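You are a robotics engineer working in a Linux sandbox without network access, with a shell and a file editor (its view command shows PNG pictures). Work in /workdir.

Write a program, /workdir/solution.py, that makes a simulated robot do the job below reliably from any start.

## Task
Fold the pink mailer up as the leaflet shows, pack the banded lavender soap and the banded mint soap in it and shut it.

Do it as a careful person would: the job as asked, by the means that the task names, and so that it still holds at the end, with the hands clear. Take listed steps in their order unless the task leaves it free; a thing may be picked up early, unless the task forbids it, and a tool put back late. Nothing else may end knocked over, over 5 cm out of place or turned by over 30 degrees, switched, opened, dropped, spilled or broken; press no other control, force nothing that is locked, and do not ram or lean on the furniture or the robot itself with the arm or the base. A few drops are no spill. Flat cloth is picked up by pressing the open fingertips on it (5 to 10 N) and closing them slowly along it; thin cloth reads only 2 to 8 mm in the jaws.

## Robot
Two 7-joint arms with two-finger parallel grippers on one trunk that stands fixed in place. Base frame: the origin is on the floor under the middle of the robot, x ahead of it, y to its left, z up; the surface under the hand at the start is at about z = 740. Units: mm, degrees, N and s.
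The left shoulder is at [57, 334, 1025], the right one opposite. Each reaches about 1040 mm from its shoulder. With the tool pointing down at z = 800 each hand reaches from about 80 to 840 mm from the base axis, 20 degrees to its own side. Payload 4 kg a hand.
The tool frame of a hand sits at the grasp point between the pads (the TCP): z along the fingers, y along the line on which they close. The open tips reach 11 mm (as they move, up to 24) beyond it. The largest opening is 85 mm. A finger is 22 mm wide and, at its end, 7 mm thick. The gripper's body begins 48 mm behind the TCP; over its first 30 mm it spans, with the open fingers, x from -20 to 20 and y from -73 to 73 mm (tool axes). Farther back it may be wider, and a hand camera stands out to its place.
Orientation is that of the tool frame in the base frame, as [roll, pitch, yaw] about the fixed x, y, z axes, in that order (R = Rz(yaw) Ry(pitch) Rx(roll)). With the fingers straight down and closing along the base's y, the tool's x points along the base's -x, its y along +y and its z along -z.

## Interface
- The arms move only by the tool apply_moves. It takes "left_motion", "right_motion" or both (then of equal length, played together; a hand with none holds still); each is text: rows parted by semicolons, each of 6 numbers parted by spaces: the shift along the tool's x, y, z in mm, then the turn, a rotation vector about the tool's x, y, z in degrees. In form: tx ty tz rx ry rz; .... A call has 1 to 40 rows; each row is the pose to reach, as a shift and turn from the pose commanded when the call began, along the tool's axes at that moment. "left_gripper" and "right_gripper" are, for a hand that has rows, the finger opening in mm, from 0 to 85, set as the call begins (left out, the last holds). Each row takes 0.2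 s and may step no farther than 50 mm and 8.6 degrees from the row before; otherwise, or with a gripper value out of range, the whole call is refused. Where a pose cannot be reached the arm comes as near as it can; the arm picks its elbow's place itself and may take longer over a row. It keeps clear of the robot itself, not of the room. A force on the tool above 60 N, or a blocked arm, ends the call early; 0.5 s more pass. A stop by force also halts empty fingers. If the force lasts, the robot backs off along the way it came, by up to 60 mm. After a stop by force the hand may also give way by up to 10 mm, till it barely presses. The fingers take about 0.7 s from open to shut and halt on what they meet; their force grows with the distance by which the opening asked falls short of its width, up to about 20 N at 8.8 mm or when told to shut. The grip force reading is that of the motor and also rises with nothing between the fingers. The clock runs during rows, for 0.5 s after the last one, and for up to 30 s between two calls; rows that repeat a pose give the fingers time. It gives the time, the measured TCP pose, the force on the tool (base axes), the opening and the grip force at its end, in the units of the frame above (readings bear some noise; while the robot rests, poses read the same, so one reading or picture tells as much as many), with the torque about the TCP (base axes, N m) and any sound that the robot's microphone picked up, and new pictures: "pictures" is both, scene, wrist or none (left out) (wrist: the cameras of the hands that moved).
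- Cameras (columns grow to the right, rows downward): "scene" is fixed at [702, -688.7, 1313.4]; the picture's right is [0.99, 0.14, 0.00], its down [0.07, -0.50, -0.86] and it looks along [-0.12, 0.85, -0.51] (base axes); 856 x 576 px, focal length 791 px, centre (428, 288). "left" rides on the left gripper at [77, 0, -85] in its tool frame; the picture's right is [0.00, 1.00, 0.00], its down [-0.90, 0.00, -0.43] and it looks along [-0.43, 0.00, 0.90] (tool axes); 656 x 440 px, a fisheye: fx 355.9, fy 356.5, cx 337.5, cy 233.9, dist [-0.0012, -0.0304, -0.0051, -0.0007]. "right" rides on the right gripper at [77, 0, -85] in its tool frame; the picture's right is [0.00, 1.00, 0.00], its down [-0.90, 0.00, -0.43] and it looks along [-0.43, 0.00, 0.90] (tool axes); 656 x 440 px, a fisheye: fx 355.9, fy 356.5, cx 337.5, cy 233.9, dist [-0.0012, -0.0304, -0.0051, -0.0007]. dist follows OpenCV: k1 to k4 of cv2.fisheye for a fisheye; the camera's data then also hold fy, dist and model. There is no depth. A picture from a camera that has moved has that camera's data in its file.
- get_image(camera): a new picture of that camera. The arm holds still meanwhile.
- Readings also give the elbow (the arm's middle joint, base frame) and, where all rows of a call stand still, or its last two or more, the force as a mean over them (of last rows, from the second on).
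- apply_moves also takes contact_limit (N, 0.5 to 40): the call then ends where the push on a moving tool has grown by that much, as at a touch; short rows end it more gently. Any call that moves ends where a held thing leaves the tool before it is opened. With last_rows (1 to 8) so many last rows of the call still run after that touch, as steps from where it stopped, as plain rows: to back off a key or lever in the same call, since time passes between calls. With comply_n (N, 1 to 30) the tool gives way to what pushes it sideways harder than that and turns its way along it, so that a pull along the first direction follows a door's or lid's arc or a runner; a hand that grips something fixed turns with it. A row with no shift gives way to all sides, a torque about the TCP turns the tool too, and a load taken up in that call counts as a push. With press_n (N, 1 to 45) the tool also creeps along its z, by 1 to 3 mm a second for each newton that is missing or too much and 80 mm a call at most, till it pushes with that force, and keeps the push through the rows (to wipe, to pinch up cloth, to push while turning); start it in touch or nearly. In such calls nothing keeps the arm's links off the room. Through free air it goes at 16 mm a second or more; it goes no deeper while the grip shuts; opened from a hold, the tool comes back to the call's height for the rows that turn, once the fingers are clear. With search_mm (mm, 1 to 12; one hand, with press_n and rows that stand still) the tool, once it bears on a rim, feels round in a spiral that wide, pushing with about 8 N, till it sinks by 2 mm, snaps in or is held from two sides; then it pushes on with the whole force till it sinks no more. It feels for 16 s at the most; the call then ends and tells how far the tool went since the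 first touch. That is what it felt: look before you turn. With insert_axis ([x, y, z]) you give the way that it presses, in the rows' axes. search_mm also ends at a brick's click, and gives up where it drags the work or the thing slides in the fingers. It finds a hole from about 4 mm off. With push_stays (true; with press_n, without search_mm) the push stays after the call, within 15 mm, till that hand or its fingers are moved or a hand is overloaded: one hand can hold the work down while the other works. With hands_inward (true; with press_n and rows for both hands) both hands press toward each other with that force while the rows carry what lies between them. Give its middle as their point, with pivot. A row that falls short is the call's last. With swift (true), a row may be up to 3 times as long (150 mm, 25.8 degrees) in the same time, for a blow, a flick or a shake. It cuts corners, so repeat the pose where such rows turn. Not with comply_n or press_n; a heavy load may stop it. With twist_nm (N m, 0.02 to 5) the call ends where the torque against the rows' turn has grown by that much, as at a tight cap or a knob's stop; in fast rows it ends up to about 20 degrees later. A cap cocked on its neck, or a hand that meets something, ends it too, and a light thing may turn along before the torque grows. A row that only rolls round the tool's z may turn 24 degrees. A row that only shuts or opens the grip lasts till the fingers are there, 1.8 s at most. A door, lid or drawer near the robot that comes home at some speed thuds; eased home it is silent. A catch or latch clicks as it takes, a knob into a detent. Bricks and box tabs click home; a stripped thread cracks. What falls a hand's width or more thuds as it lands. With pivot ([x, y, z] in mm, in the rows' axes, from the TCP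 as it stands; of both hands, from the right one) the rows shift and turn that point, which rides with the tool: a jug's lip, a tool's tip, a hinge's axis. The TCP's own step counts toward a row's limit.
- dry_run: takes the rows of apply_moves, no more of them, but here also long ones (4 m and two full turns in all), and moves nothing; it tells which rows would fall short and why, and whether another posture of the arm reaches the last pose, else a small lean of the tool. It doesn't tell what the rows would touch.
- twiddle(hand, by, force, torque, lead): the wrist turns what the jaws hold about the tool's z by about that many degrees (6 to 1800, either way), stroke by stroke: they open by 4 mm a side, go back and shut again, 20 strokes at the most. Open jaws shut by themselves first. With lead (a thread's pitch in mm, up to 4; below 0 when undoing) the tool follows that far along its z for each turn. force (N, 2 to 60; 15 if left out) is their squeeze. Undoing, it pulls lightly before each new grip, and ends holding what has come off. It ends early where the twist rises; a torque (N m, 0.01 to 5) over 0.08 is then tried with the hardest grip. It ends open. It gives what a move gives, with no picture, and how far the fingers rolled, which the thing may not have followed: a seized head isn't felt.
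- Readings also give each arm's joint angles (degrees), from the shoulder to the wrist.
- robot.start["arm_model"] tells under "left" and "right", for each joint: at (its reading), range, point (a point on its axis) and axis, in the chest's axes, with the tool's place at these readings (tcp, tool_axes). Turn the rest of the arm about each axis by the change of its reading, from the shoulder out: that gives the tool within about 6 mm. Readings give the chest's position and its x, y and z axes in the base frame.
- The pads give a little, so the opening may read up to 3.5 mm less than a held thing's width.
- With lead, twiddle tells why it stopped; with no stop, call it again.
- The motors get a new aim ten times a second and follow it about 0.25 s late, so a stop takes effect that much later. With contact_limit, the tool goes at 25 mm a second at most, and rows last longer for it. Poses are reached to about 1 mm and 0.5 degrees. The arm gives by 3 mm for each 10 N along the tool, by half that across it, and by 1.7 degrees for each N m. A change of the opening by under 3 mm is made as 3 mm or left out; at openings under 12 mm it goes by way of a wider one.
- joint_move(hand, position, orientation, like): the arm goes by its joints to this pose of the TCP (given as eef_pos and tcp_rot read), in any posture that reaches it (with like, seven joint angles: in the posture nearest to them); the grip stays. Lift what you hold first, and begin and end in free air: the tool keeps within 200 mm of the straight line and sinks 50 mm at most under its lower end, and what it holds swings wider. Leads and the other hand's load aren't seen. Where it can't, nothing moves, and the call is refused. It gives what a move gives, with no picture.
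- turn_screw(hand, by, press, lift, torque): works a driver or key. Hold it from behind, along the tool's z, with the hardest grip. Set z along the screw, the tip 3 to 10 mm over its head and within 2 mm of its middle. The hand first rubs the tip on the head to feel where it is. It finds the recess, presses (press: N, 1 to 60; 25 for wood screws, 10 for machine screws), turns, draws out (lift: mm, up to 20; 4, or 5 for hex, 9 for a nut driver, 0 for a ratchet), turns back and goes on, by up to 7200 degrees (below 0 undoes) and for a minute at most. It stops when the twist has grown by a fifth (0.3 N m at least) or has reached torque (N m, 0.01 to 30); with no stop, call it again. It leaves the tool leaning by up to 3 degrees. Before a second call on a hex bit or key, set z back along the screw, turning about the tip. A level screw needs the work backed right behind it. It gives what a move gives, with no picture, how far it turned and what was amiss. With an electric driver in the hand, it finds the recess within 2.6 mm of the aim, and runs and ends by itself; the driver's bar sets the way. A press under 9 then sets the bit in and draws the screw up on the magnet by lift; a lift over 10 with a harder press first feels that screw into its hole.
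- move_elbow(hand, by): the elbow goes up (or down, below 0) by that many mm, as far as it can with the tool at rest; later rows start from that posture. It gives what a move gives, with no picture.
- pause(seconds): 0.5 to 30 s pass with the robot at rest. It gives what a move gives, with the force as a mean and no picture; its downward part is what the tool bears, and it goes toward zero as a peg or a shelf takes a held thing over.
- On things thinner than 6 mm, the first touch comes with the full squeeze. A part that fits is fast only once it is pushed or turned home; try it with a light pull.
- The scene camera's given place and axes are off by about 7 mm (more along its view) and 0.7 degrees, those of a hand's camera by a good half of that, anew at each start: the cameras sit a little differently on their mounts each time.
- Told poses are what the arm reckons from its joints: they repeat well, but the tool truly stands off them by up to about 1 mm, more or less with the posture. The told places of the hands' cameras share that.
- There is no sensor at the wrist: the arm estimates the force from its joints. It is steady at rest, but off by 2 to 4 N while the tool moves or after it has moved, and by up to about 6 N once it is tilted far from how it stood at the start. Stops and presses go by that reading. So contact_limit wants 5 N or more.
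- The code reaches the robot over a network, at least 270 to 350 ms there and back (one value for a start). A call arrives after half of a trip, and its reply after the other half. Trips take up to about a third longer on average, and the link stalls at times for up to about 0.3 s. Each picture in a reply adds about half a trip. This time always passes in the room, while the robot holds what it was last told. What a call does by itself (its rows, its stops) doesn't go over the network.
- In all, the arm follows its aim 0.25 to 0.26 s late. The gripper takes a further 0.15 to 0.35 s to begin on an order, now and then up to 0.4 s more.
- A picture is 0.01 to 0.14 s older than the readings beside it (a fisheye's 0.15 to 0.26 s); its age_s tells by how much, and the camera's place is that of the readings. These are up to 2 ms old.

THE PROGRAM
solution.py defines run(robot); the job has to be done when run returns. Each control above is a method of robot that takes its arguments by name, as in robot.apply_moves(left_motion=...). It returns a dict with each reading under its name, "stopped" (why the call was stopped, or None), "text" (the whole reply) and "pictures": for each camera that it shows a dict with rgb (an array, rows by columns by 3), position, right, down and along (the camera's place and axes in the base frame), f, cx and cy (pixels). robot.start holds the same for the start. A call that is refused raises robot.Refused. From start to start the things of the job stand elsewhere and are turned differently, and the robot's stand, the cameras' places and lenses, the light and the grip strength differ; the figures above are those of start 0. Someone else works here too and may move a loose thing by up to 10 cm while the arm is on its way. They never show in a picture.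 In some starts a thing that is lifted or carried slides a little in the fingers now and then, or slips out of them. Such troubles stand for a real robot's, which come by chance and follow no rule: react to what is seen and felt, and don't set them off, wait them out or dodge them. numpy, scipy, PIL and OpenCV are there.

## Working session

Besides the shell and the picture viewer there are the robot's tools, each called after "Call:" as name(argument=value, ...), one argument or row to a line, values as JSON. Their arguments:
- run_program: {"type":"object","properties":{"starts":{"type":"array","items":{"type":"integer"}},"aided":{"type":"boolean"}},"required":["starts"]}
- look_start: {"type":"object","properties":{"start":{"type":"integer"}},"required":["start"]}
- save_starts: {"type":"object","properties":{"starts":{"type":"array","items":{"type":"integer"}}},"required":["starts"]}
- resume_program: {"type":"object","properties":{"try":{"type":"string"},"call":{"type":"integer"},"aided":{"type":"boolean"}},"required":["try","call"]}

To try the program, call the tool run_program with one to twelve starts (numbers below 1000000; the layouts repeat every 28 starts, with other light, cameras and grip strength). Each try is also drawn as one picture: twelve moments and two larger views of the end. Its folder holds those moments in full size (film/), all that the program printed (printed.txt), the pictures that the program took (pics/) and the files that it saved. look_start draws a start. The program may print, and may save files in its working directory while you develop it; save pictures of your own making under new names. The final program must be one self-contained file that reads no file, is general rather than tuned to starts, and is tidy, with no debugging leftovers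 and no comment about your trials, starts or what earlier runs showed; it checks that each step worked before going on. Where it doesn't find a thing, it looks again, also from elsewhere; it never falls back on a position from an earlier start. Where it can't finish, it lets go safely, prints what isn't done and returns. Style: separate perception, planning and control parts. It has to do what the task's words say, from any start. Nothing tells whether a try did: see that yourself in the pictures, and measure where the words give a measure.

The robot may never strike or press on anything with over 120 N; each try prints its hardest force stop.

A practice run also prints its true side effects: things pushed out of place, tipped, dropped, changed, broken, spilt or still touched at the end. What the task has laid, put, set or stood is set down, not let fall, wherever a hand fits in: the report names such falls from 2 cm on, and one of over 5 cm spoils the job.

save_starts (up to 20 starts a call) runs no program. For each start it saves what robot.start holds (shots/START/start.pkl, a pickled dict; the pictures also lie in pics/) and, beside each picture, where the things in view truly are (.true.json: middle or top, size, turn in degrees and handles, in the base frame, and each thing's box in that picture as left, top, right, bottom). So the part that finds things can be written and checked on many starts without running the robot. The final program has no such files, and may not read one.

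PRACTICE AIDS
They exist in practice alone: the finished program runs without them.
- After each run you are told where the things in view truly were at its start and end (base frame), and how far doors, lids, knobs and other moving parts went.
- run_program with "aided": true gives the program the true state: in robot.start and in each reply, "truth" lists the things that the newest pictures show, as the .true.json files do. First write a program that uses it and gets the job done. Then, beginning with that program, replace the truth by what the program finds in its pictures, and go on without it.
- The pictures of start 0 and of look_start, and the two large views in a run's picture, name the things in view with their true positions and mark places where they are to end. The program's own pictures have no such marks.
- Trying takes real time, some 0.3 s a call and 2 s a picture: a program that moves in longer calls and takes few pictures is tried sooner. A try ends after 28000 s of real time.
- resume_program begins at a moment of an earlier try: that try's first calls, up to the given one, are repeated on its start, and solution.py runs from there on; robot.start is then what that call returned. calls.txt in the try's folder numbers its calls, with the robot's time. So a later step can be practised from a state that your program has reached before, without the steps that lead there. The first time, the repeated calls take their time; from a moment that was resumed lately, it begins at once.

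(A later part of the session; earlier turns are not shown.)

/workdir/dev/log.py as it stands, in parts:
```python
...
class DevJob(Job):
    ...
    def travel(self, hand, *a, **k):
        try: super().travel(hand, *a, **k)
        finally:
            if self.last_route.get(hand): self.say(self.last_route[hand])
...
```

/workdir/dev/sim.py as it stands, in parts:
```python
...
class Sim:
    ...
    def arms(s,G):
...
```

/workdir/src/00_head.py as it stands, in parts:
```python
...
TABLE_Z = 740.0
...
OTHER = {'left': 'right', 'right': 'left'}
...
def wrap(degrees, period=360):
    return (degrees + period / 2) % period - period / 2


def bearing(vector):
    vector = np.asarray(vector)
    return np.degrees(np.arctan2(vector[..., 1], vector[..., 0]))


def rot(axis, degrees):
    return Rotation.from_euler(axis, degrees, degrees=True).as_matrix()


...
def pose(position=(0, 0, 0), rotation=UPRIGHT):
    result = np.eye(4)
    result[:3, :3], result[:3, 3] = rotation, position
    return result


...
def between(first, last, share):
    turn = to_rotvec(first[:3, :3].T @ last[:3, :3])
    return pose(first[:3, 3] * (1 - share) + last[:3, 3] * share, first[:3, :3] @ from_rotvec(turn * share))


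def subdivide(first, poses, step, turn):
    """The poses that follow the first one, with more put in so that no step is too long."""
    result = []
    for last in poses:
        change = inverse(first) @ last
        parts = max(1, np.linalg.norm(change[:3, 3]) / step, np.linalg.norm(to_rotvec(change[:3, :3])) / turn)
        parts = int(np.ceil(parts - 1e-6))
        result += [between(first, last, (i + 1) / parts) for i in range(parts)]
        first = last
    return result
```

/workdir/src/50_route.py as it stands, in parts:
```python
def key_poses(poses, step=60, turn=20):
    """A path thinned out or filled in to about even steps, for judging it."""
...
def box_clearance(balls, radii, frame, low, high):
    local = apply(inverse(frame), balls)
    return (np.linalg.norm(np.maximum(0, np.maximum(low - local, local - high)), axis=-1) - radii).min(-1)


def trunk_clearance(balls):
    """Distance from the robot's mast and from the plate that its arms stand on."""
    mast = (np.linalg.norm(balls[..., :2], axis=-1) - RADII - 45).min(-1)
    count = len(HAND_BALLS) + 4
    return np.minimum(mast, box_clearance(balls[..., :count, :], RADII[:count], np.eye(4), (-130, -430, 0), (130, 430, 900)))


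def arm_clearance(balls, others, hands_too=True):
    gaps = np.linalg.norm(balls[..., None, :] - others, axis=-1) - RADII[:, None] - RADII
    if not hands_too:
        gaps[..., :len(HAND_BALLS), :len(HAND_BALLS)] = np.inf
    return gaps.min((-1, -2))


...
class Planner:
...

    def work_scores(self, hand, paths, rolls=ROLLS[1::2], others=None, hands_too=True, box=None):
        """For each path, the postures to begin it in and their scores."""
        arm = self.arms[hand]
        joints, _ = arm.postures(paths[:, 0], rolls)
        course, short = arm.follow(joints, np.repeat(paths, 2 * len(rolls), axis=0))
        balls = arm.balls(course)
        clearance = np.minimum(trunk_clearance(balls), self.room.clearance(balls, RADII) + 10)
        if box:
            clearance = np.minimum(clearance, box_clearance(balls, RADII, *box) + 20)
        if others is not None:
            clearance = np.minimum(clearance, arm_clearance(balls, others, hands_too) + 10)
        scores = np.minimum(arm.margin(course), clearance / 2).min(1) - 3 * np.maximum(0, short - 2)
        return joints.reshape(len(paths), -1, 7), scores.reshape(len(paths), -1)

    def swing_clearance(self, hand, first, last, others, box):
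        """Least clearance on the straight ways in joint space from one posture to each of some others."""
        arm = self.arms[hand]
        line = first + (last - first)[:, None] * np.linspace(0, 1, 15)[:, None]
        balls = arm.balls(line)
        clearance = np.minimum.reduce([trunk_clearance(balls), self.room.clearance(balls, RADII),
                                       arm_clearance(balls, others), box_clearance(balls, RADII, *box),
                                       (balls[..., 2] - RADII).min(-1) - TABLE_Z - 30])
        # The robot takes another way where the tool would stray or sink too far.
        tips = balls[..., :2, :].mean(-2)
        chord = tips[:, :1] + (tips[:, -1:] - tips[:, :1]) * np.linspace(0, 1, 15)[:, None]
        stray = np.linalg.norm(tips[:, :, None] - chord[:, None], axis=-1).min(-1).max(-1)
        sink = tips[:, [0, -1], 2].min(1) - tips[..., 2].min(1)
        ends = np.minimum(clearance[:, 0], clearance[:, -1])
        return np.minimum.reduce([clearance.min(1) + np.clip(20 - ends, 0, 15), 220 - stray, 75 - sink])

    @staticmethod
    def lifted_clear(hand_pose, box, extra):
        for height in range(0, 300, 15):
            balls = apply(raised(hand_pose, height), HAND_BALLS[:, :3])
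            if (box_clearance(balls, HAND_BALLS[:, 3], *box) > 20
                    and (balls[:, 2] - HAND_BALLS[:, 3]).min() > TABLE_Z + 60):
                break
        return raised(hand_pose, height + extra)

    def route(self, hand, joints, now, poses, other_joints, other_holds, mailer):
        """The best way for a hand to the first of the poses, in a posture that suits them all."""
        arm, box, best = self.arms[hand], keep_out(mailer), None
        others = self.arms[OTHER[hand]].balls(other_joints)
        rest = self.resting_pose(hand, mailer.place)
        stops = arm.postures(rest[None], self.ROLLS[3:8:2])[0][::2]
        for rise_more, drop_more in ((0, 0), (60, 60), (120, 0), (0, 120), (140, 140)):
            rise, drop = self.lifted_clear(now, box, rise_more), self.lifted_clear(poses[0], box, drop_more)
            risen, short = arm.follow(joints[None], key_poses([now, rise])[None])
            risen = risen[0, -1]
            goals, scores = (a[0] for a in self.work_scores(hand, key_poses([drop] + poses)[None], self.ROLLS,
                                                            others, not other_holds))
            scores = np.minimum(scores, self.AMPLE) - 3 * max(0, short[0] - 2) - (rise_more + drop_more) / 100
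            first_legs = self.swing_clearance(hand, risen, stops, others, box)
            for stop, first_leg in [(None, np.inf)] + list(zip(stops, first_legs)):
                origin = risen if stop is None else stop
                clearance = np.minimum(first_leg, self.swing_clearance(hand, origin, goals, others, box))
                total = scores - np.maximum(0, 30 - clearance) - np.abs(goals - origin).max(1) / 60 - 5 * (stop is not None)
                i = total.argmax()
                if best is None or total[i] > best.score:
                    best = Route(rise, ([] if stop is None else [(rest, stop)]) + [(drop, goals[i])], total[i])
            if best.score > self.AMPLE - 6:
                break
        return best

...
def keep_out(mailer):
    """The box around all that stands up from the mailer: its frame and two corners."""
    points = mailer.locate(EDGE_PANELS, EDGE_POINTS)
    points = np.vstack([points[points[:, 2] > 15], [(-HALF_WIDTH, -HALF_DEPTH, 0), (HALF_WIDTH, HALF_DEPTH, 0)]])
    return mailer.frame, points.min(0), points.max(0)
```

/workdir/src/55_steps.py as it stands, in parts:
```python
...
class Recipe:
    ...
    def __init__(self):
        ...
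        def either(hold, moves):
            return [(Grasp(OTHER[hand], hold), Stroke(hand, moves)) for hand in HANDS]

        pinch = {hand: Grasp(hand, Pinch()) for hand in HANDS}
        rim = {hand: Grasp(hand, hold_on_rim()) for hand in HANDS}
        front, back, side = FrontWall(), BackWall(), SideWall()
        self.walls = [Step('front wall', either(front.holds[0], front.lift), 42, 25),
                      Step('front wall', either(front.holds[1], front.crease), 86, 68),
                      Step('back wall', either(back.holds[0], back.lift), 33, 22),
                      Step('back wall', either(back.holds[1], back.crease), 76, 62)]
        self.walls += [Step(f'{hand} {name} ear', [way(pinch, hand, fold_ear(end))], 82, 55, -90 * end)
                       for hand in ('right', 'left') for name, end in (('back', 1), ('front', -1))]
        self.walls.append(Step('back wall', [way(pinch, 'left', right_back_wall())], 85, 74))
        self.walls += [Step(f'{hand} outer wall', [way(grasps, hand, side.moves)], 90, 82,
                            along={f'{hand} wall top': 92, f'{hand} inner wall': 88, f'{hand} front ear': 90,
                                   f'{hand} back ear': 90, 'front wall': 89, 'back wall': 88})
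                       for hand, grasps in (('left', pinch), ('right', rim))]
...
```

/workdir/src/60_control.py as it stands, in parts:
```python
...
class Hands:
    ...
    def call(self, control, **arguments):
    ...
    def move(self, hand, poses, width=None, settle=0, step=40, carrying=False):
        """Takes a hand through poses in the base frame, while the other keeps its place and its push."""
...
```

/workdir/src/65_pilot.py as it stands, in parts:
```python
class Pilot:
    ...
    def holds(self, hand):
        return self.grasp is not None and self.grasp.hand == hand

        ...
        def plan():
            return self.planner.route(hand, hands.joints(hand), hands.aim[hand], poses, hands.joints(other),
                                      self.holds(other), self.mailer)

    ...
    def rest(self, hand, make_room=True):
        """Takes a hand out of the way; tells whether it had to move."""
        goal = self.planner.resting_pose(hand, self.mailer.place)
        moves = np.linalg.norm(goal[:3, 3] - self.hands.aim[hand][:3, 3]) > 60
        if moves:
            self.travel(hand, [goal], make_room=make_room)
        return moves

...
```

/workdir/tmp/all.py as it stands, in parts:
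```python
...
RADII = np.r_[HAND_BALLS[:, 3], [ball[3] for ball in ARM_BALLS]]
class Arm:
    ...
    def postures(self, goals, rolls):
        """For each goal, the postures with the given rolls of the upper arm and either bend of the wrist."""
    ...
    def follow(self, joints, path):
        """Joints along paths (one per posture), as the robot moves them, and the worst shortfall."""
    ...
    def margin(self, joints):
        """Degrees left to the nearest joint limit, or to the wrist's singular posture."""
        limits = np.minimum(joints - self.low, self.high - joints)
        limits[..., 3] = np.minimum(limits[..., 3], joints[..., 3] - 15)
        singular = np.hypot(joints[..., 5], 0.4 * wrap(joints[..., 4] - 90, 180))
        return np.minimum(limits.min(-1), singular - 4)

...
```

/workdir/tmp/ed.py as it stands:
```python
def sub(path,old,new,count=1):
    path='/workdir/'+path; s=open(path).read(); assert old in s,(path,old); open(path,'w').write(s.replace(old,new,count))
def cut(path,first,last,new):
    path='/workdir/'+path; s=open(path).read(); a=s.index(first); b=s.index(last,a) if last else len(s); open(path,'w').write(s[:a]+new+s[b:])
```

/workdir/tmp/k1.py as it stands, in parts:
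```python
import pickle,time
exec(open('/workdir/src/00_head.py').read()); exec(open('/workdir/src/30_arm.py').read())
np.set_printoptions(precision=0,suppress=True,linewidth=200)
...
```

```bash
cd /workdir && cat src/60_control.py src/65_pilot.py src/70_job.py
```

```text
# ========================================================================================= control


class Trouble(Exception):
    """A step didn't go as it should."""


class Hands:
    """Moves the hands through absolute poses and keeps the robot's last readings."""

    def __init__(self, robot):
        self.robot, self.reading = robot, robot.start
        self.commanded = {hand: self.measured(hand) for hand in HANDS}
        self.aim = dict(self.commanded)
        self.width = {hand: round(self.reading[hand + '_grip_width']) for hand in HANDS}
        self.heard = ''

    def measured(self, hand):
        return pose(self.reading[hand + '_eef_pos'], rot('xyz', self.reading[hand + '_tcp_rot']))

    def joints(self, hand):
        return np.array(self.reading[hand + '_joint angles'])

    def opening(self, hand):
        return self.reading[hand + '_grip_width']

    def give(self, hand):
        """How far the hand is pushed off its aim."""
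        return self.measured(hand)[:3, 3] - self.aim[hand][:3, 3]

    def call(self, control, **arguments):
        try:
            self.reading = getattr(self.robot, control)(**arguments)
        except self.robot.Refused as refusal:
            raise Trouble(f'the robot refused a move: {refusal}') from refusal
        self.heard += self.reading.get('heard') or ''
        if self.reading['stopped']:
            self.commanded = {hand: self.measured(hand) for hand in HANDS}
        return self.reading['stopped']

    def move(self, hand, poses, width=None, settle=0, step=40, carrying=False):
        """Takes a hand through poses in the base frame, while the other keeps its place and its push."""
        rows = subdivide(self.aim[hand], poses, step, min(8, step)) + poses[-1:] * settle
        interruptions = 0
        while rows:
            rows = subdivide(self.commanded[hand], rows[:1], 45, 8) + rows[1:]
            batch, rows = rows[:40], rows[40:]
            arguments = {hand + '_motion': self.rows_text(hand, batch)}
            if width not in (None, self.width[hand]):
                arguments[hand + '_gripper'] = self.width[hand] = width
            other = OTHER[hand]
            if self.commanded[other] is not self.aim[other]:
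                arguments[other + '_motion'] = self.rows_text(other, [self.aim[other]] * len(batch))
            self.commanded.update({hand: batch[-1], other: self.aim[other]})
            stopped = self.call('apply_moves', **arguments)
            self.aim[hand] = self.commanded[hand]
            if 'out of reach' in self.reading['text']:
                self.aim[hand] = self.commanded[hand] = self.measured(hand)
                raise Trouble(f'the {hand} hand fell short of a pose')
            if stopped:
                interruptions += 1
                if carrying or 'left the tool' not in stopped or interruptions > 3:
                    self.aim = dict(self.commanded)
                    raise Trouble(stopped)
                rows = batch[int(stopped.split('row ')[1].split()[0]) - 1:] + rows

    def rows_text(self, hand, poses):
        changes = [inverse(self.commanded[hand]) @ p for p in poses]
        return '; '.join(' '.join(f'{v:.3f}' for v in (*c[:3, 3], *to_rotvec(c[:3, :3]))) for c in changes)

    def play(self, hand, moves, frame, carrying=False):
        for move in moves:
            self.move(hand, [frame @ p for p in move.poses], move.width, move.settle, move.step, carrying)
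            if move.holds and not move.holds[0] <= self.opening(hand) <= move.holds[1]:
                raise Trouble(f'the {hand} jaws stopped at {self.opening(hand):.0f} mm')
            if move.push:
                missing = move.push / STIFFNESS - self.give(hand)[2]
                if missing > 6:
                    raise Trouble(f'the {hand} hand found nothing to press on')
                if missing > 1.5:
                    self.move(hand, [raised(self.aim[hand], -missing)])
            if move.dwell:
                self.call('pause', seconds=move.dwell)

    def lower(self, hand, goal):
        """Goes down to a pose, or till what the hand carries touches; gives the height that is left."""
        for _ in range(2):
            rows = self.rows_text(hand, subdivide(self.commanded[hand], [goal], 5, 8))
            self.commanded[hand] = goal
            stopped = self.call('apply_moves', contact_limit=8, **{hand + '_motion': rows})
            self.aim[hand] = self.commanded[hand]
            left = self.measured(hand)[2, 3] - goal[2, 3]
            if not stopped or left < 5:
                break
        return left

    def swing(self, hand, goal, joints):
        """Goes by the joints, through free air, to a pose in a given posture."""
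        self.aim[hand] = self.commanded[hand] = goal
        stopped = self.call('joint_move', hand=hand, position=goal[:3, 3].tolist(), like=joints.tolist(),
                            orientation=roll_pitch_yaw(goal[:3, :3]))
        if stopped:
            self.aim = dict(self.commanded)
            raise Trouble(stopped)

    def picture(self, camera):
        return self.robot.get_image(camera=camera)['pictures'][camera]



class Pilot:
    """Takes the hands from one piece of work to the next, and keeps track of the mailer and the soaps."""

    def __init__(self, robot):
        self.start, self.hands = robot.start, Hands(robot)
        self.cameras = {name: Camera(name) for name in ('scene',) + HANDS}
        self.planner = Planner(robot.start, Room())
        self.mailer = Mailer((500, 0, -90))
        self.soaps = {}  # places of the soaps that lie on the table
        self.grasp = self.grasp_place = None

    def view(self, camera):
        return View(self.hands.picture(camera), self.cameras[camera])

    def holds(self, hand):
        return self.grasp is not None and self.grasp.hand == hand

    def travel(self, hand, poses, carrying=False, make_room=True):
        """Brings a hand over the first of some poses, in a posture that suits them all."""
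        hands, other = self.hands, OTHER[hand]

        def plan():
            return self.planner.route(hand, hands.joints(hand), hands.aim[hand], poses, hands.joints(other),
                                      self.holds(other), self.mailer)

        route = plan()
        if route.score < 12 and make_room and not self.holds(other) and self.rest(other, make_room=False):
            route = plan()
        if route.score < -25:
            raise Trouble(f'the {hand} arm has no free way')
        if route.rise[2, 3] > hands.aim[hand][2, 3] + 1:
            hands.move(hand, [route.rise], step=45, carrying=carrying)
        for goal, joints in route.swings:
            hands.swing(hand, goal, joints)

    def rest(self, hand, make_room=True):
        """Takes a hand out of the way; tells whether it had to move."""
        goal = self.planner.resting_pose(hand, self.mailer.place)
        moves = np.linalg.norm(goal[:3, 3] - self.hands.aim[hand][:3, 3]) > 60
        if moves:
            self.travel(hand, [goal], make_room=make_room)
        return moves

    def perform(self, stroke, frame, then=()):
        self.travel(stroke.hand, [frame @ p for p in poses_of(stroke.moves)] + list(then))
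        self.hands.play(stroke.hand, stroke.moves, frame)

    def take(self, grasp, then=()):
        self.perform(grasp, self.mailer.frame, then)
        self.grasp, self.grasp_place = grasp, self.mailer.place

    def release(self):
        grasp, self.grasp = self.grasp, None
        if grasp:
            self.hands.play(grasp.hand, grasp.release, on_table(*self.grasp_place))

    def view_from_above(self, hand, target, camera, height=340):
        other = OTHER[hand]
        others = self.planner.arms[other].balls(self.hands.joints(other)) if self.holds(other) else None
        self.travel(hand, [self.planner.look_pose(hand, target, camera, height, others)])
        if self.hands.width[hand] < 60:
            self.hands.move(hand, [self.hands.aim[hand]], 85)
        return self.view(hand)

    def look(self, hand, camera=-90, crease=None):
        """Brings the mailer's place and angles, and the soaps' places, up to date; gives the hand's view."""
        for turn in (0, 90, -90):
            middle = self.mailer.locate(EDGE_PANELS, EDGE_POINTS).mean(0) * (0, 0.7, 0) + (20 * SIDE[hand], 0, 0)
            views = [self.view_from_above(hand, apply(self.mailer.frame, middle)[:2], self.mailer.place[2] + camera + turn),
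                     self.view('scene')]
            mailer = find_mailer(views, self.mailer, self.mailer.spread(), crease)
            if mailer:
                self.mailer = self.mailer.at(mailer.place).bent({crease: mailer[crease]} if crease else {})
                for name, place in self.soaps.items():
                    seen = locate_soap(views, name, self.planner.room, place)
                    self.soaps[name] = place if seen is None else seen
                return views[0]
        raise Trouble("the mailer doesn't look as it should")

    def survey(self):
        """Finds the blank, then views it from all round to calibrate the cameras and to map the table."""
        cameras = list(self.cameras.values())
        views = [View(picture, self.cameras[name]) for name, picture in self.start['pictures'].items()]
        for hand in HANDS:
            self.hands.move(hand, [raised(self.hands.aim[hand], TABLE_Z + 370 - self.hands.aim[hand][2, 3])], step=45)
        for hand, y in (('left', 250), ('right', -250), ('left', 550), ('right', -550)):
            blank = find_blank(views, cameras)
            if blank:
                self.mailer = blank
                views = self.view_all_round()
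                blank = find_blank(views, cameras)
                if blank and all(EdgeMatch(view, blank, 3).misses < 40 for view in views):
                    self.mailer = blank
                    self.planner.room = Room(views, blank)
                    found = {name: locate_soap(views, name, self.planner.room) for name in SOAPS}
                    self.soaps = {name: place for name, place in found.items() if place is not None}
                    return
            for camera in cameras:
                camera.error = np.zeros(6)
            views = [self.view_from_above(hand, np.array([500, y]), 0, 380), self.view('scene')]
        raise Trouble("the flat mailer wasn't found")

    def view_all_round(self):
        middle = apply(self.mailer.frame, (0, 60, 0))[:2]
        ahead, views = bearing(middle), []
        self.rest('right')
        for hand in HANDS:
            for distance, way, camera in ((0, 0, 180), (170, 0, 0), (150, 90, 90)):
                way = ahead - SIDE[hand] * way
                target = middle + distance * np.array([cos(way), sin(way)])
                views.append(self.view_from_above(hand, target, ahead - SIDE[hand] * camera, 380))
            self.rest(hand)
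        return views + [self.view('scene')]

    def search_soap(self, name):
        """Looks for a soap where it was last seen, and then all round the mailer."""
        last = self.soaps.pop(name, None)
        middle = self.mailer.place[:2]
        targets = [] if last is None else [last[:2]]
        for target in targets + [middle + shift for shift in ((0, 230), (0, -230), (220, 0))]:
            hand = min(HANDS, key=lambda hand: np.linalg.norm(target - self.planner.arms[hand].shoulder[:2]))
            views = [self.view_from_above(hand, target, bearing(target), 360), self.view('scene')]
            place = locate_soap(views, name, self.planner.room)
            if place is not None:
                self.soaps[name] = place
                return
        raise Trouble(f"the {name} soap wasn't found")

    def come_free(self):
        """After a trouble: opens the jaws a little and draws the hands back the way that they point."""
        for hand in HANDS:
            now = self.hands.measured(hand)
            if not self.holds(hand) and now[2, 3] < TABLE_Z + 250:
                self.hands.move(hand, [self.hands.aim[hand]], min(85, round(self.hands.opening(hand)) + 12), settle=2)
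                self.hands.move(hand, [backed(now, 80)], step=20)
        self.release()


# ========================================================================================= the job


class Job(Pilot):
    TRIES = 4

    def __init__(self, robot):
        super().__init__(robot)
        self.recipe, self.sites = Recipe(), None
        self.packed = {}   # where each packed soap lies in the box
        self.carried = None

    def tasks(self):
        walls, lid = self.recipe.walls, self.recipe.lid
        yield 'finding the things', self.begin
        for i, step in enumerate(walls):
            yield f'folding the {step.crease}', partial(self.fold, step, walls[i:] + lid)
        for name in SOAPS:
            yield f'packing the {name} soap', partial(self.pack, name)
        for i, step in enumerate(lid):
            yield f'folding the {step.crease}', partial(self.fold, step, lid[i:], len(lid) - i)
        yield 'taking the hands away', self.stand_back

    def run(self):
        tasks = list(self.tasks())
        for done, (name, task) in enumerate(tasks):
            if not self.persist(name, task):
                self.persist('taking the hands away', self.stand_back)
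                print('Not done:', ', '.join(dict.fromkeys(name for name, _ in tasks[done:-1])))
                return
        print('The mailer is folded, packed and shut.')

    def persist(self, name, task):
        for attempt in range(self.TRIES):
            try:
                if attempt:
                    self.put_down_safely()
                    self.come_free()
                task(again=attempt > 0)
                return True
            except Trouble as trouble:
                print(f'Trouble in {name}: {trouble}')
        return False

    def begin(self, again):
        self.survey()
        self.sites = Sites(self.planner)
        for name in set(SOAPS) - set(self.soaps):
            self.search_soap(name)

    def stand_back(self, again):
        self.put_down_safely()
        self.release()
        for hand in HANDS:
            self.rest(hand)

    # ------------------------------------------------------------------------------------- folding

    def fold(self, step, ahead, together=1, again=False):
        if again:
            self.check(step, step.ways[0][1].hand)
            if step.is_done(self.mailer):
                return
        for _ in range(4):
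            self.find_room(ahead, together)
            place = self.mailer.place
            grasp, stroke = way = self.sites.best_way(step, self.mailer, list(self.soaps.values()), self.grasp)
            self.clear_away(spread_over([place], low_parts(way)))
            if grasp is None or grasp is not self.grasp or distance_between(self.grasp_place, place) > 4:
                self.release()
                if grasp:
                    self.take(grasp)
                self.look(stroke.hand)
            if distance_between(self.mailer.place, place) <= 4:
                break
        else:
            raise Trouble("the mailer doesn't stay where it is")
        self.perform(stroke, self.mailer.frame)
        self.mailer = step.result(self.mailer)
        self.check(step, stroke.hand)
        if not step.is_done(self.mailer):
            raise Trouble(f'it stands at {self.mailer[step.crease]:.0f} degrees')

    def check(self, step, hand):
        self.look(hand, step.camera, step.crease)

    def find_room(self, steps, together):
        """Slides the mailer, if need be, to where the arms can do the next steps."""
        for _ in range(5):
            path = self.sites.next_place(self.mailer, steps, list(self.soaps.values()), together)
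            if len(path) == 1:
                return
            grasps = self.recipe.pinches if self.mailer['front wall'] > 65 else self.recipe.presses
            grasp, path = self.sites.grasp_to_slide(grasps, path)
            swept = spread_over(path[1:], lying_parts(self.mailer))
            self.clear_away(np.hstack([swept.reshape(1, -1, 4), spread_over(path[:1], grasp.low)]), margin=4)
            self.release()
            poses = [on_table(*place) @ grasp.grip for place in path]
            self.take(grasp, poses)
            self.look(OTHER[grasp.hand])
            if distance_between(self.mailer.place, path[0]) < 10:
                self.rest(OTHER[grasp.hand], make_room=False)
                self.slide(grasp, poses, path[-1])
                self.look(OTHER[grasp.hand])
        raise Trouble('no place was reached at which the arms have room')

    def slide(self, grasp, poses, goal):
        pressing = inverse(on_table(*self.grasp_place)) @ self.hands.aim[grasp.hand]
        try:
            self.hands.move(grasp.hand, poses + [on_table(*goal) @ pressing], step=16)
        finally:
            self.grasp_place = place_of(self.hands.aim[grasp.hand] @ inverse(pressing))
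            self.mailer = self.mailer.at(self.grasp_place)

    # ------------------------------------------------------------------------------------- the soaps

    def clear_away(self, balls, margin=8):
        for name in list(self.soaps):
            if soaps_met([self.soaps[name]], balls, margin).any():
                self.release()
                self.set_aside(name, self.pick_up(name, self.recipe.fetching_grips), balls[0])

    def pack(self, name, again):
        if again:
            self.look_into_box(HANDS[0])
        while name not in self.packed:
            self.find_room(self.recipe.lid, len(self.recipe.lid))
            self.release()
            if again or name not in self.soaps:
                self.search_soap(name)
            halves = [half for half in SIDE if all(np.sign(x) != SIDE[half] for x, _ in self.packed.values())] or list(SIDE)
            if self.sites.pick(self.soaps[name], self.recipe.packing_grips, self.mailer, halves).score < 5:
                self.set_aside(name, self.pick_up(name, self.recipe.fetching_grips), np.zeros((0, 4)))
            pick = self.pick_up(name, self.recipe.packing_grips, halves)
            self.put_down(pick, pick.grip.in_box(pick.half, self.mailer.frame), pick.grip.size + 8)
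            self.look_into_box(pick.hand)
            if name not in self.packed:
                raise Trouble("it doesn't show in the box")

    def look_into_box(self, hand):
        view = self.look(hand)
        for name in SOAPS:
            spot = soap_in_box(view, name, self.mailer)
            if spot is not None:
                self.packed[name] = spot
                self.soaps.pop(name, None)

    def pick_up(self, name, grips, halves=()):
        """Goes over a soap, looks at it once more from there and takes it."""
        for _ in range(4):
            expected = self.soaps[name]
            pick = self.sites.pick(expected, grips, self.mailer, halves)
            if pick.score < 0:
                raise Trouble(f'the {name} soap is out of reach')
            hand, grip = pick.hand, pick.grip
            frame = grip.frame(expected, pick.turn)
            self.travel(hand, [frame @ p for p in poses_of(grip.hover + grip.take)])
            self.hands.play(hand, grip.hover, frame)
            seen = locate_soap([self.view(hand)], name, self.planner.room, expected)
            if seen is None:
                self.search_soap(name)
                continue
            self.soaps[name] = seen = np.r_[seen[:2], expected[2] + wrap(seen[2] - expected[2], 180)]
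            if distance_between(seen, expected) < 14:
                self.hands.play(hand, grip.take[:2], grip.frame(seen, pick.turn))
                self.carried, pick.name = pick, name
                self.hands.play(hand, grip.take[2:], grip.frame(seen, pick.turn), carrying=True)
                return pick
        raise Trouble(f"the {name} soap doesn't stay where it is")

    def set_aside(self, name, pick, balls):
        """Sets the soap that a hand carries down within easy reach, clear of the mailer and of some balls."""
        balls = np.vstack([balls, spread_over([self.mailer.place], lying_parts(self.mailer))[0]])
        others = [place for other, place in self.soaps.items() if other != name]
        frame = self.sites.spot_aside(pick, self.soaps[name], self.mailer, balls, others)
        if frame is None:
            raise Trouble(f'there is no free spot for the {name} soap')
        self.put_down(pick, frame @ pick.grip.grip, min(85, pick.grip.size + 24))
        self.soaps[name] = place_of(frame) - (0, 0, 90 * (pick.grip.size != SOAP[1]))

    def put_down(self, pick, laid, opening):
        hands, hand = self.hands, pick.hand
        self.travel(hand, [raised(laid, 85), laid], carrying=True)
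        hands.move(hand, [raised(laid, 85)], carrying=True)
        self.check_grip()
        if hands.lower(hand, raised(laid, -2)) > SOAP[2] + 9:
            hands.move(hand, [raised(laid, 85)], carrying=True)
            raise Trouble('the soap met something on its way down')
        self.check_grip()
        self.carried = None
        hands.move(hand, [hands.aim[hand]], opening, settle=3)
        hands.move(hand, [backed(hands.aim[hand], 100)], step=25)

    def check_grip(self):
        if self.hands.opening(self.carried.hand) < SOAP[2] - 5:
            self.carried = None
            raise Trouble('the soap slipped out')

    def put_down_safely(self):
        """After a trouble: a soap that is still in the jaws goes back to the table."""
        pick = self.carried
        if pick and self.hands.opening(pick.hand) > SOAP[2] - 5:
            self.set_aside(pick.name, pick, np.zeros((0, 4)))
        self.carried = None


def run(robot):
    Job(robot).run()
```

```bash
cd /workdir && cat dev/log.py && cat dev/whole.py && cat mk && cat tmp/ed.py tmp/env.py && ls runs | tail -12 && ls dev
```

```text
# ---- development wrapper
import time, pickle, traceback, zlib, base64
np.set_printoptions(precision=1, suppress=True, linewidth=200)
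OFFLINE = False
SHORT = lambda n: ''.join(w[0] for w in n.split()).upper()

class DevJob(Job):
    VERBOSE = False
    def __init__(self, robot):
        super().__init__(robot)
        self.truth, self.line, self.t0, self.n = {}, [], time.time(), 0
        hands = self.hands; call, picture = hands.call, hands.picture
        def note(o):
            self.n += 1
            for t in o.get('truth') or []: self.truth[t['name']] = t
        def call2(control, **kw):
            try: return call(control, **kw)
            finally:
                note(hands.reading)
                if hands.reading['stopped']: self.say('STOP[%d] %s' % (self.n, hands.reading['stopped'][:70]))
                if hands.reading.get('heard'): self.say('heard:' + hands.reading['heard'])
        def picture2(camera):
            o = robot.get_image(camera=camera); note(o); self.pics.append((camera, o['pictures'][camera], o.get('truth'))); return o['pictures'][camera]
        hands.call, hands.picture, self.pics = call2, picture2, []
        route = self.planner.route
        def route2(hand, *a):
            r = route(hand, *a)
            self.last_route[hand] = 'rt%s%.0f(%s)' % (hand[0], r.score, self.why(hand, r, *a)) if r.score < 6 or self.VERBOSE else None
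            return r
        self.last_route, self.index = {}, 0
        if 'STATE' in globals(): self.restore(pickle.loads(zlib.decompress(base64.b64decode(STATE))))
        self.planner.route = route2
    def why(self, hand, r, joints, now, poses, other_joints, other_holds, mailer):
        P = self.planner; arm = P.arms[hand]; others = P.arms[OTHER[hand]].balls(other_joints)
        drop, q = r.swings[-1]; course, short = arm.follow(q[None], key_poses([drop] + poses)[None]); balls = arm.balls(course)
        risen, sh = arm.follow(joints[None], key_poses([now, r.rise])[None]); legs = [risen[0, -1]] + [q for _, q in r.swings]
        sw = min(P.swing_clearance(hand, a, b[None], others, keep_out(mailer))[0] for a, b in zip(legs, legs[1:]))
        v = dict(j=arm.margin(course).min(), t=trunk_clearance(balls).min() / 2, r=P.room.clearance(balls, RADII).min() / 2 + 5, a=arm_clearance(balls, others, not other_holds).min() / 2 + 5, sw=sw - 15, sh=15 - 3 * short[0], up=15 - 3 * sh[0])
        return ' '.join('%s%.0f' % (k, x + 15 * (k == 'sw')) for k, x in v.items() if x < 12) + ' x%d' % len(r.swings) * (len(r.swings) > 1)
    def travel(self, hand, *a, **k):
        try: super().travel(hand, *a, **k)
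        finally:
            if self.last_route.get(hand): self.say(self.last_route[hand])
    def grasps(self):
        K = self.recipe; return K.pinches + K.presses + [g for s in K.walls + K.lid for g, _ in s.ways]
    def save(self, name):
        R = self.planner.room; self.index += 1
        pickle.dump(dict(index=self.index - 1, n=self.n, cameras={k: c.__dict__ for k, c in self.cameras.items()}, place=self.mailer.place, angles=self.mailer.angles, soaps=self.soaps, packed=self.packed,
                         heights=R.heights.astype(np.int16), table=np.array(R.table, np.uint8), grasp=None if self.grasp is None else self.grasps().index(self.grasp), grasp_place=self.grasp_place,
                         aim=self.hands.aim, commanded=self.hands.commanded, width=self.hands.width), open('state_%03d.pkl' % self.n, 'wb'))
    def restore(self, s):
        for k, c in self.cameras.items(): c.__dict__.update(s['cameras'][k])
        self.mailer = Mailer(s['place'], s['angles']); self.soaps, self.packed, self.index, self.n = s['soaps'], s['packed'], s['index'], s['n']
        def carve(R, *a): R.heights, R.table = s['heights'].astype(float), s['table']
        old, Room.carve = Room.carve, carve; self.planner.room = Room([0]); Room.carve = old; self.sites = Sites(self.planner)
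        self.grasp, self.grasp_place = None if s['grasp'] is None else self.grasps()[s['grasp']], s['grasp_place']
        if s['aim']: self.hands.aim, self.hands.commanded, self.hands.width = s['aim'], s['commanded'], s['width']
    def tasks(self): return list(super().tasks())[self.index:]
    def say(self, text): self.line.append(text)
    def flush(self):
        if self.line: print(' '.join(self.line), flush=True); self.line = []
    def true_mailer(self):
        t = self.truth.get('pink mailer')
        if t is None: return None
        return Mailer((*t['centre'][:2], t['yaw']), [self.truth.get('pink mailer ' + n.replace('wing', 'lid wing'), {}).get('now', 0) for n in Mailer.NAMES])
    def errors(self):
        t = self.true_mailer()
        if t is None: return ''
        d = place_of(inverse(t.frame) @ self.mailer.frame)
        return 'e(%.1f %.1f %.1f)' % tuple(d) + ''.join(' %s%.0f/%.0f' % (SHORT(n), a, b) for n, a, b in zip(Mailer.NAMES, self.mailer.angles, t.angles) if abs(a - b) > 7)
    def look(self, hand, camera=-90, crease=None):
        try: view = super().look(hand, camera, crease)
        finally: self.say('L%d%s' % (self.n, hand[0]) + (' %s=%.0f' % (SHORT(crease), self.mailer[crease]) if crease else '') + ' ' + self.errors())
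        return view
    def survey(self):
        super().survey(); self.say('%s %s' % (self.mailer.place, self.errors()))
        for n, p in self.soaps.items():
            t = self.truth.get('banded %s soap' % n)
            self.say('%s %s' % (n[0], p.round()) + (' e%s' % np.r_[p[:2] - t['centre'][:2], wrap(p[2] + 90 - t['yaw'], 180)] if t else ''))
    def slide(self, grasp, poses, goal):
        self.say('slide%s %s>%s' % (grasp.hand[0], self.mailer.place.round(), goal.round())); super().slide(grasp, poses, goal)
    def pick_up(self, name, grips, halves=()):
        pick = super().pick_up(name, grips, halves)
        self.say('pick %s %s t%d s%d sc%.0f w%.0f' % (name[0], pick.hand[0], pick.grip.tilt, pick.grip.size, pick.score, self.hands.opening(pick.hand))); return pick
    def perform(self, stroke, frame, then=()):
        self.say(('G' if isinstance(stroke, Grasp) else 'S') + '%d%s' % (self.n, stroke.hand[0])); super().perform(stroke, frame, then)
    def persist(self, name, task):
        def task2(again):
            self.say('[%d %.0fs] %s:' % (self.n, self.hands.reading['time_s'], name.replace('folding the ', '')))
            if not again and not OFFLINE: self.save(name)
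            try: task(again=again)
            finally: self.flush()
        return super().persist(name, task2)

def run(robot):
    job = DevJob(robot)
    try: experiment(job) if 'experiment' in globals() else job.run()
    except Exception: job.flush(); print(traceback.format_exc()[-1200:])
    t = job.true_mailer()
    if t is not None: print(' '.join('%s%.0f' % (SHORT(n), a) for n, a in zip(Mailer.NAMES[1:], t.angles[1:])))
    print('calls', job.n, 'sim %.0f real %.0f' % (job.hands.reading['time_s'], time.time() - job.t0))
    if not OFFLINE:
        pickle.dump(([(c, {k: v for k, v in p.items() if k != 'rgb'}, t) for c, p, t in job.pics], {k: c.__dict__ for k, c in job.cameras.items()}), open('log.pkl', 'wb'))
"""Runs the whole job on the replica, with drawn pictures. usage: whole.py [-k] start..."""
import os; os.environ['OMP_NUM_THREADS']=os.environ['OPENBLAS_NUM_THREADS']='1'
exec(open('/workdir/tmp/env.py').read())
exec(compile(open('/workdir/dev/log.py').read(),'log.py','exec'))
OFFLINE=True; sys.path.insert(0,'/workdir/dev'); import sim, mujoco
MOUNT=pose((77,0,-85),np.array([[0,1,0],[-.9035,0,-.4286],[-.4286,0,.9035]]).T)
class Whole(sim.Sim):
    offline=True
    def __init__(s,S,*a,**k): s.S=S; super().__init__(*a,**k)
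    def hull(s,g):
        m,d=s.m,s.d; z=m.geom_size[g]; t=m.geom_type[g]
        if t==7: i=m.geom_dataid[g]; V=m.mesh_vert[m.mesh_vertadr[i]:][:m.mesh_vertnum[i]]
        elif t==6: V=np.array([(x,y,w) for x in(-1,1) for y in(-1,1) for w in(-1,1)])*z
        else: V=np.array([(z[0]*np.cos(p),z[0]*np.sin(p),w*z[1]) for p in np.arange(12)*np.pi/6 for w in(-1,1)])
        return (V@d.geom_xmat[g].reshape(3,3).T+d.geom_xpos[g])*1000
    def get_image(s,camera):
        o=super().get_image(camera); p=dict(s.S['pictures'][camera])
        if camera!='scene':
            F=pose(o[camera+'_eef_pos'],rot('xyz',o[camera+'_tcp_rot']))@MOUNT; p.update(position=F[:3,3],right=F[:3,0],down=F[:3,1],along=F[:3,2])
        im=np.full(p['rgb'].shape,150,np.uint8); im[...,0]=143; im[...,2]=146; p['rgb']=im; C=Camera(camera); C.cast=np.zeros(2); v=View(p,C); items=[]
        for g in range(1,s.m.ngeom):
            n=s.m.geom(g).name
            if n.startswith(camera) and 'pad' not in n and 'link' not in n: continue
            V=s.hull(g); V=np.vstack([V,(V[:,None]+V[None]).reshape(-1,3)/2]) if len(V)<20 else V
            col=(235,140,170) if n[0]=='c' else (150,120,230) if 'lav' in n else (120,200,170) if 'mint' in n else (12,12,12)
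            items.append((-1e9 if n=='c:' else -np.linalg.norm(V.mean(0)-p['position']),col,v.project(V)))
        for _,col,px in sorted(items,key=lambda t:t[0]): cv2.fillConvexPoly(im,cv2.convexHull(np.round(np.clip(px,-3000,3000)*8).astype(np.int32)),col,cv2.LINE_AA,3)
        o['pictures']={camera:p}; s.last=getattr(s,'last',[])[-5:]+[im]; return o
    def apply_moves(s,contact_limit=None,**kw): return super().apply_moves(**kw)
def whole(st,job_class=None,quiet=True):
    S,T,R,m,soaps=setup(st); t=T['pink mailer']
    robot=Whole(S,*t['centre'][:2],t['yaw'],st,[('banded %s soap'%n,np.r_[p[:2],749.5],p[2]+90) for n,p in zip(SOAPS,soaps)])
    if quiet: robot.warn=lambda *a:None
    def survey(self):
        self.mailer=Mailer((*t['centre'][:2],t['yaw'])); self.planner.room=R; self.soaps=dict(zip(SOAPS,soaps))
        for c in self.cameras.values(): c.cast=np.zeros(2)
    Pilot.survey=survey
    print('==== start',st); run(robot); return robot
if __name__=='__main__':
    for st in [a for a in sys.argv[1:] if a[0]!='-']:
        robot=whole(int(st),quiet='-w' not in sys.argv)
        cv2.imwrite('/workdir/tmp/a.png',np.vstack([np.hstack([cv2.resize(i[...,::-1],(380,255)) for i in robot.last[-4:]]),robot.draw()]))
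#!/usr/bin/env python
"""mk [state.pkl] [experiment.py]"""
import sys,glob,zlib,base64
s=''.join(open(f).read() for f in sorted(glob.glob('/workdir/src/*.py'))+['/workdir/dev/log.py'])
for a in sys.argv[1:]: s+='\nSTATE=%r\n'%base64.b64encode(zlib.compress(open(a,'rb').read())).decode() if a.endswith('.pkl') else '\n'+open(a).read()
open('/workdir/solution.py','w').write(s)
def sub(path,old,new,count=1):
    path='/workdir/'+path; s=open(path).read(); assert old in s,(path,old); open(path,'w').write(s.replace(old,new,count))
def cut(path,first,last,new):
    path='/workdir/'+path; s=open(path).read(); a=s.index(first); b=s.index(last,a) if last else len(s); open(path,'w').write(s[:a]+new+s[b:])
import os; os.environ['OMP_NUM_THREADS']=os.environ['OPENBLAS_NUM_THREADS']='1'
exec(open('/workdir/tmp/t2.py').read().split("if __name__")[0])
def setup(s):
    if glob.glob('/workdir/runs/*_start%d/survey.pkl'%s): S,T,C,V,m,tp,_=surveyed(s)
    else:
        S=start(s); T=truth(s); C={c:Camera(c) for c in S['pictures']}; V=[View(p,C[c]) for c,p in S['pictures'].items()]
        t=T['pink mailer']; m=Mailer([*t['centre'][:2],t['yaw']]); m,_,_=fit_mailer(V,m,np.r_[1e-3,np.full(16,1.)],list(C.values()))
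    soaps=[np.array([*T['banded %s soap'%n]['centre'][:2],T['banded %s soap'%n]['yaw']-90]) for n in SOAPS]
    return S,T,Room(V,m),m,soaps
037_start26
037_start27
037_start9
038_start0
038_start22
039_start22
040_start22
041_start22
042_start0
042_start22
043_start0
044_start0
base.py
e1.py
e2.py
e3.py
e4.py
e5.py
e6.py
e6s.py
kin.py
klib.py
log.py
model.py
mont.py
p1.py
sim.py
steps.py
try.py
whole.py
xlib.py
ylib.py
```

```bash
cd /workdir && mkdir -p keep && cp -r src keep/src_044 && cat > tmp/e.py <<'EOF'
exec(open('/workdir/tmp/ed.py').read())
sub('src/00_head.py','''def subdivide(''','''def glide(first, last, turns):
    """Poses on the straight way between two, with the hand rolled the short way round plus some full turns."""
    *_, z, w = Rotation.from_matrix(first[:3, :3].T @ last[:3, :3]).as_quat()
    roll = wrap(2 * bearing((w, z)))
    tipped, roll = last @ pose(rotation=rot('z', -roll)), roll - 360 * turns * np.sign(roll)
    shares = np.linspace(0, 1, 2 + int(abs(roll) / 30))[1:]
    return [between(first, tipped, share) @ pose(rotation=rot('z', roll * share)) for share in shares]


def subdivide(''')
cut('src/50_route.py','''    def work_scores(''','''        # The robot takes another way''','''    def work_scores(self, hand, paths, rolls=ROLLS[1::2], **obstacles):
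        """For each path, the postures to begin it in and their scores."""
        joints, _ = self.arms[hand].postures(paths[:, 0], rolls)
        scores = self.posture_scores(hand, joints, np.repeat(paths, 2 * len(rolls), axis=0), **obstacles)
        return joints.reshape(len(paths), -1, 7), scores.reshape(len(paths), -1)

    def posture_scores(self, hand, joints, paths, others=None, hands_too=True, box=None):
        arm = self.arms[hand]
        course, short = arm.follow(joints, paths)
        balls = arm.balls(course)
        clearance = np.minimum(trunk_clearance(balls), self.room.clearance(balls, RADII) + 10)
        if box:
            clearance = np.minimum(clearance, box_clearance(balls, RADII, *box) + 20)
        if others is not None:
            clearance = np.minimum(clearance, arm_clearance(balls, others, hands_too) + 10)
        return np.minimum(arm.margin(course), clearance / 2).min(1) - 3 * np.maximum(0, short - 2)

    def air_clearance(self, balls, others, box):
        """Least clearance on ways through free air; it counts a little more where an end of the way is tight."""
        clearance = np.minimum.reduce([trunk_clearance(balls), self.room.clearance(balls, RADII),
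                                       arm_clearance(balls, others), box_clearance(balls, RADII, *box),
                                       (balls[..., 2] - RADII).min(-1) - TABLE_Z - 30])
        return clearance.min(-1) + np.clip(20 - np.minimum(clearance[..., 0], clearance[..., -1]), 0, 15)

    def swing_clearance(self, hand, first, last, others, box):
        """Least clearance on the straight ways in joint space from one posture to each of some others."""
        balls = self.arms[hand].balls(first + (last - first)[:, None] * np.linspace(0, 1, 15)[:, None])
''')
cut('src/50_route.py','''        ends = np.minimum(clearance[:, 0]''','''
    @staticmethod
    def lifted''','''        return np.minimum.reduce([self.air_clearance(balls, others, box), 220 - stray, 75 - sink])
''')
sub('src/50_route.py','''    def route(self''','''    def suits(self, hand, joints, poses, other_joints, other_holds):
        """The score of one posture for some poses."""
        others = self.arms[OTHER[hand]].balls(other_joints)
        return self.posture_scores(hand, joints[None], key_poses(poses)[None], others, not other_holds)[0]

    def straight_way(self, hand, joints, now, poses, other_joints, other_holds, mailer):
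        """Poses that lead up, straight over and to above the first of some poses, if that leaves ample room."""
        arm, box = self.arms[hand], keep_out(mailer)
        others = self.arms[OTHER[hand]].balls(other_joints)
        for turns, more in ((0, 0), (1, 0), (0, 50), (1, 50)):
            rise, drop = self.lifted_clear(now, box, more), self.lifted_clear(poses[0], box, more)
            way = [rise] + glide(rise, drop, turns)
            upward = key_poses([now, rise])
            (course,), (short,) = arm.follow(joints[None], np.concatenate([upward, key_poses(way, 40)])[None])
            if (short < 2 and arm.margin(course).min() > 12
                    and self.air_clearance(arm.balls(course[len(upward):]), others, box) > 24
                    and self.suits(hand, course[-1], [drop] + poses, other_joints, other_holds) > self.AMPLE - 4):
                return way
        return None

    def route(self''')
sub('src/50_route.py','''self.ROLLS,
                                                            others, not other_holds))''','''self.ROLLS,
                                                            others=others, hands_too=not other_holds))''')
cut('src/65_pilot.py','''        def plan():''','''        if route.score < -25''','''        def plan(method):
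            return method(hand, hands.joints(hand), hands.aim[hand], poses, hands.joints(other), self.holds(other), self.mailer)

        way = plan(self.planner.straight_way)
        if way:
            hands.move(hand, way, step=45, carrying=carrying)
            if self.planner.suits(hand, hands.joints(hand), way[-1:] + poses, hands.joints(other), self.holds(other)) > 14:
                return
        route = plan(self.planner.route)
        if route.score < 12 and make_room and not self.holds(other) and self.rest(other, make_room=False):
            route = plan(self.planner.route)
''')
sub('src/55_steps.py','back.lift), 33, 22)','back.lift), 30, 16)')
sub('dev/log.py','''        try: super().travel(hand, *a, **k)
''','''        self.last_route[hand] = None
        try: super().travel(hand, *a, **k)
''')
sub('dev/log.py','''            try: return call(control, **kw)
            finally:
''','''            t = hands.reading['time_s']
            try: return call(control, **kw)
            finally:
                c = self.spent.setdefault(control, [0, 0]); c[0] += 1; c[1] += round(hands.reading['time_s'] - t)
''')
sub('dev/log.py','''        hands = self.hands; call''','''        self.spent = {}
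        hands = self.hands; call''')
sub('dev/log.py','''time.time() - job.t0))''','''time.time() - job.t0), job.spent)''')
EOF
python tmp/e.py && grep -n "time" dev/sim.py | head -20; (time python dev/whole.py -w 22) 2>&1 | cut -c1-420
```

```text
45:    return '''<mujoco><option timestep="0.001" integrator="implicitfast" cone="elliptic" impratio="5" noslip_iterations="4"><flag multiccd="enable"/></option>
142:        d=s.d; o={'time_s':s.t,'stopped':None,'text':'time_s','pictures':{}}; mujoco.mj_forward(s.m,d)
==== start 22
[0 0s] finding the things: [391.  85. -86.]  l [ 627.  276. -164.] m [ 683. -276.  -71.]
[0 0s] front wall: G0l L6r e(1.0 -0.7 0.1) S6r L15r FW=38 e(1.1 -0.3 0.1)
[15 15s] front wall: G16l L23r e(1.0 -0.2 0.1) S23r L32r FW=78 e(1.2 -1.1 0.2)
    ! [35] right j6=110
[32 33s] back wall: G33r L42l e(0.3 -1.0 0.0) G43r L49l e(0.3 -1.0 -0.0) S49l rtl-2(r9 sw20) L59l BW=25 e(0.6 -0.7 0.0)
[59 75s] back wall: G60r L67l e(0.4 -0.4 0.0) S67l L77l BW=79 e(-0.5 -1.5 -0.1)
    ! [88] right j6=128
    ! [93] right j4=138
    ! [94] right sing=11
[77 110s] right back ear: G78l rtl5(j10) L87r e(1.2 -2.0 0.4) FW78/90 S87r rtr2(j7) L98r RBE=79 e(1.4 -1.7 0.3) FW78/90
    ! [100] right j4=138
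    ! [101] right j4=139
[98 139s] right front ear: S98r rtr2(j6) L108r RFE=79 e(1.3 -0.8 0.1) FW78/90
    ! [127] left j6=112
[108 156s] left back ear: G110r L121l e(1.7 -0.8 0.3) FW78/90 slider [386.  86. -86.]>[ 480.  240. -100.] L126l e(0.9 -0.5 0.3) FW78/90 S126l L137l LBE=71 e(1.3 -0.4 0.2) FW78/90 LBE71/85
[137 201s] left front ear: S137l L146l LFE=81 e(0.6 -0.2 0.2) FW78/90 LBE71/85
    ! [150] c:left lid wing|left:link-1 1.5N
    ! [151] c:left lid wing|left:link-1 1.3N
[146 222s] back wall: S146l L156l BW=79 e(0.9 -0.3 0.2) FW78/90 LBE71/85
    ! [164] gap left:knuckles|right:plug 0
[156 230s] left outer wall: S156l L176l LOW=86 e(1.2 -1.2 0.5) BW88/80
    ! [197] c:lid|right:camera 0.5N; c:right lid wing|right:camera 0.5N
    ! [198] c:lid|right:camera 0.5N; c:right lid wing|right:camera 0.4N
    ! [199] c:lid|right:camera 0.3N; c:right lid wing|right:camera 0.4N
    ! [201] c:tuck flap|right:camera 6.9N
    ! [202] c:tuck flap|right:camera 1.5N
[176 266s] right outer wall: G178l L187r e(1.5 -3.1 0.8) FW89/81 BW88/81 S187r L207r ROW=89 e(2.5 -1.5 0.6)
    ! [213] c:tuck flap|left:link1 1.2N
[207 319s] packing the lavender soap: rtl5(j10 r10) pick l l t8 s50 sc10 w50 L228l e(1.4 -2.3 0.2)
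[228 349s] packing the mint soap: pick m r t8 s50 sc14 w50 L246r e(2.5 -1.4 0.8)
    ! [260] c:left lid wing|left:knuckles 3.2N; c:tuck flap|left:plug 12.7N; c:right lid wing|right:knuckles 2.0N; c:right lid wing|right:link1 1.2N
    ! [261] c:right lid wing|right:knuckles 1.1N; c:right lid wing|right:link1 1.2N; c:left lid wing|left:knuckles 2.6N
    ! [262] c:right lid wing|right:knuckles 4.5N; c:right lid wing|right:link1 1.2N; c:left lid wing|left:knuckles 2.5N
[246 376s] tuck flap: G246l L254r e(2.4 -1.4 0.7) S254r L268r TF=59 e(2.4 -1.6 0.5) TF59/52
[268 410s] right wing: S268r L278r RW=79 e(2.3 -1.4 0.6) TF59/52 RW79/98
Trouble in folding the right wing: it stands at 79 degrees
[280 438s] right wing: L283r RW=80 e(2.7 -1.3 0.7) TF59/52 RW80/98 G283l L290r e(2.4 -1.4 0.6) TF59/52 RW80/98 S290r L301r RW=102 e(2.3 -1.3 0.7) TF59/52
    ! [315] c:left lid wing|left:link-1 5.5N
[301 471s] left wing: G303r L311l e(3.1 -2.0 0.3) TF59/52 S311l L322l LW=77 e(4.3 -1.9 0.2) TF59/52 LW77/101
Trouble in folding the left wing: it stands at 77 degrees
[324 508s] left wing: L327l LW=77 e(3.3 -1.9 0.2) TF59/52 LW77/101 G327r L334l e(4.2 -2.0 0.2) TF59/52 LW77/101 S334l L345l LW=77 e(3.9 -1.8 0.2) TF59/52 LW77/101
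Trouble in folding the left wing: it stands at 77 degrees
[347 533s] left wing: L350l LW=78 e(3.3 -1.9 0.2) TF59/52 LW78/101 G350r L357l e(4.2 -1.9 0.1) TF59/52 LW78/101 S357l L368l LW=77 e(3.9 -1.8 0.1) TF59/52 LW77/101
Trouble in folding the left wing: it stands at 77 degrees
[370 559s] left wing: L373l LW=78 e(3.3 -1.9 0.1) TF59/52 LW78/101 G373r L380l e(4.1 -1.9 0.2) TF59/52 LW78/101 S380l L391l LW=77 e(3.8 -1.8 0.1) TF59/52 LW77/101
Trouble in folding the left wing: it stands at 77 degrees
[391 583s] taking the hands away:
Not done: folding the left wing, folding the lid
FW89 BW89 L0 TF52 LOW90 LWT90 LIW90 LFE90 LBE90 LW101 ROW90 RWT90 RIW90 RFE90 RBE90 RW98
calls 395 sim 591 real 144 {'joint_move': [46, 0], 'apply_moves': [256, 509], 'pause': [13, 68]}

real	2m25.921s
user	2m25.593s
sys	0m0.248s
```

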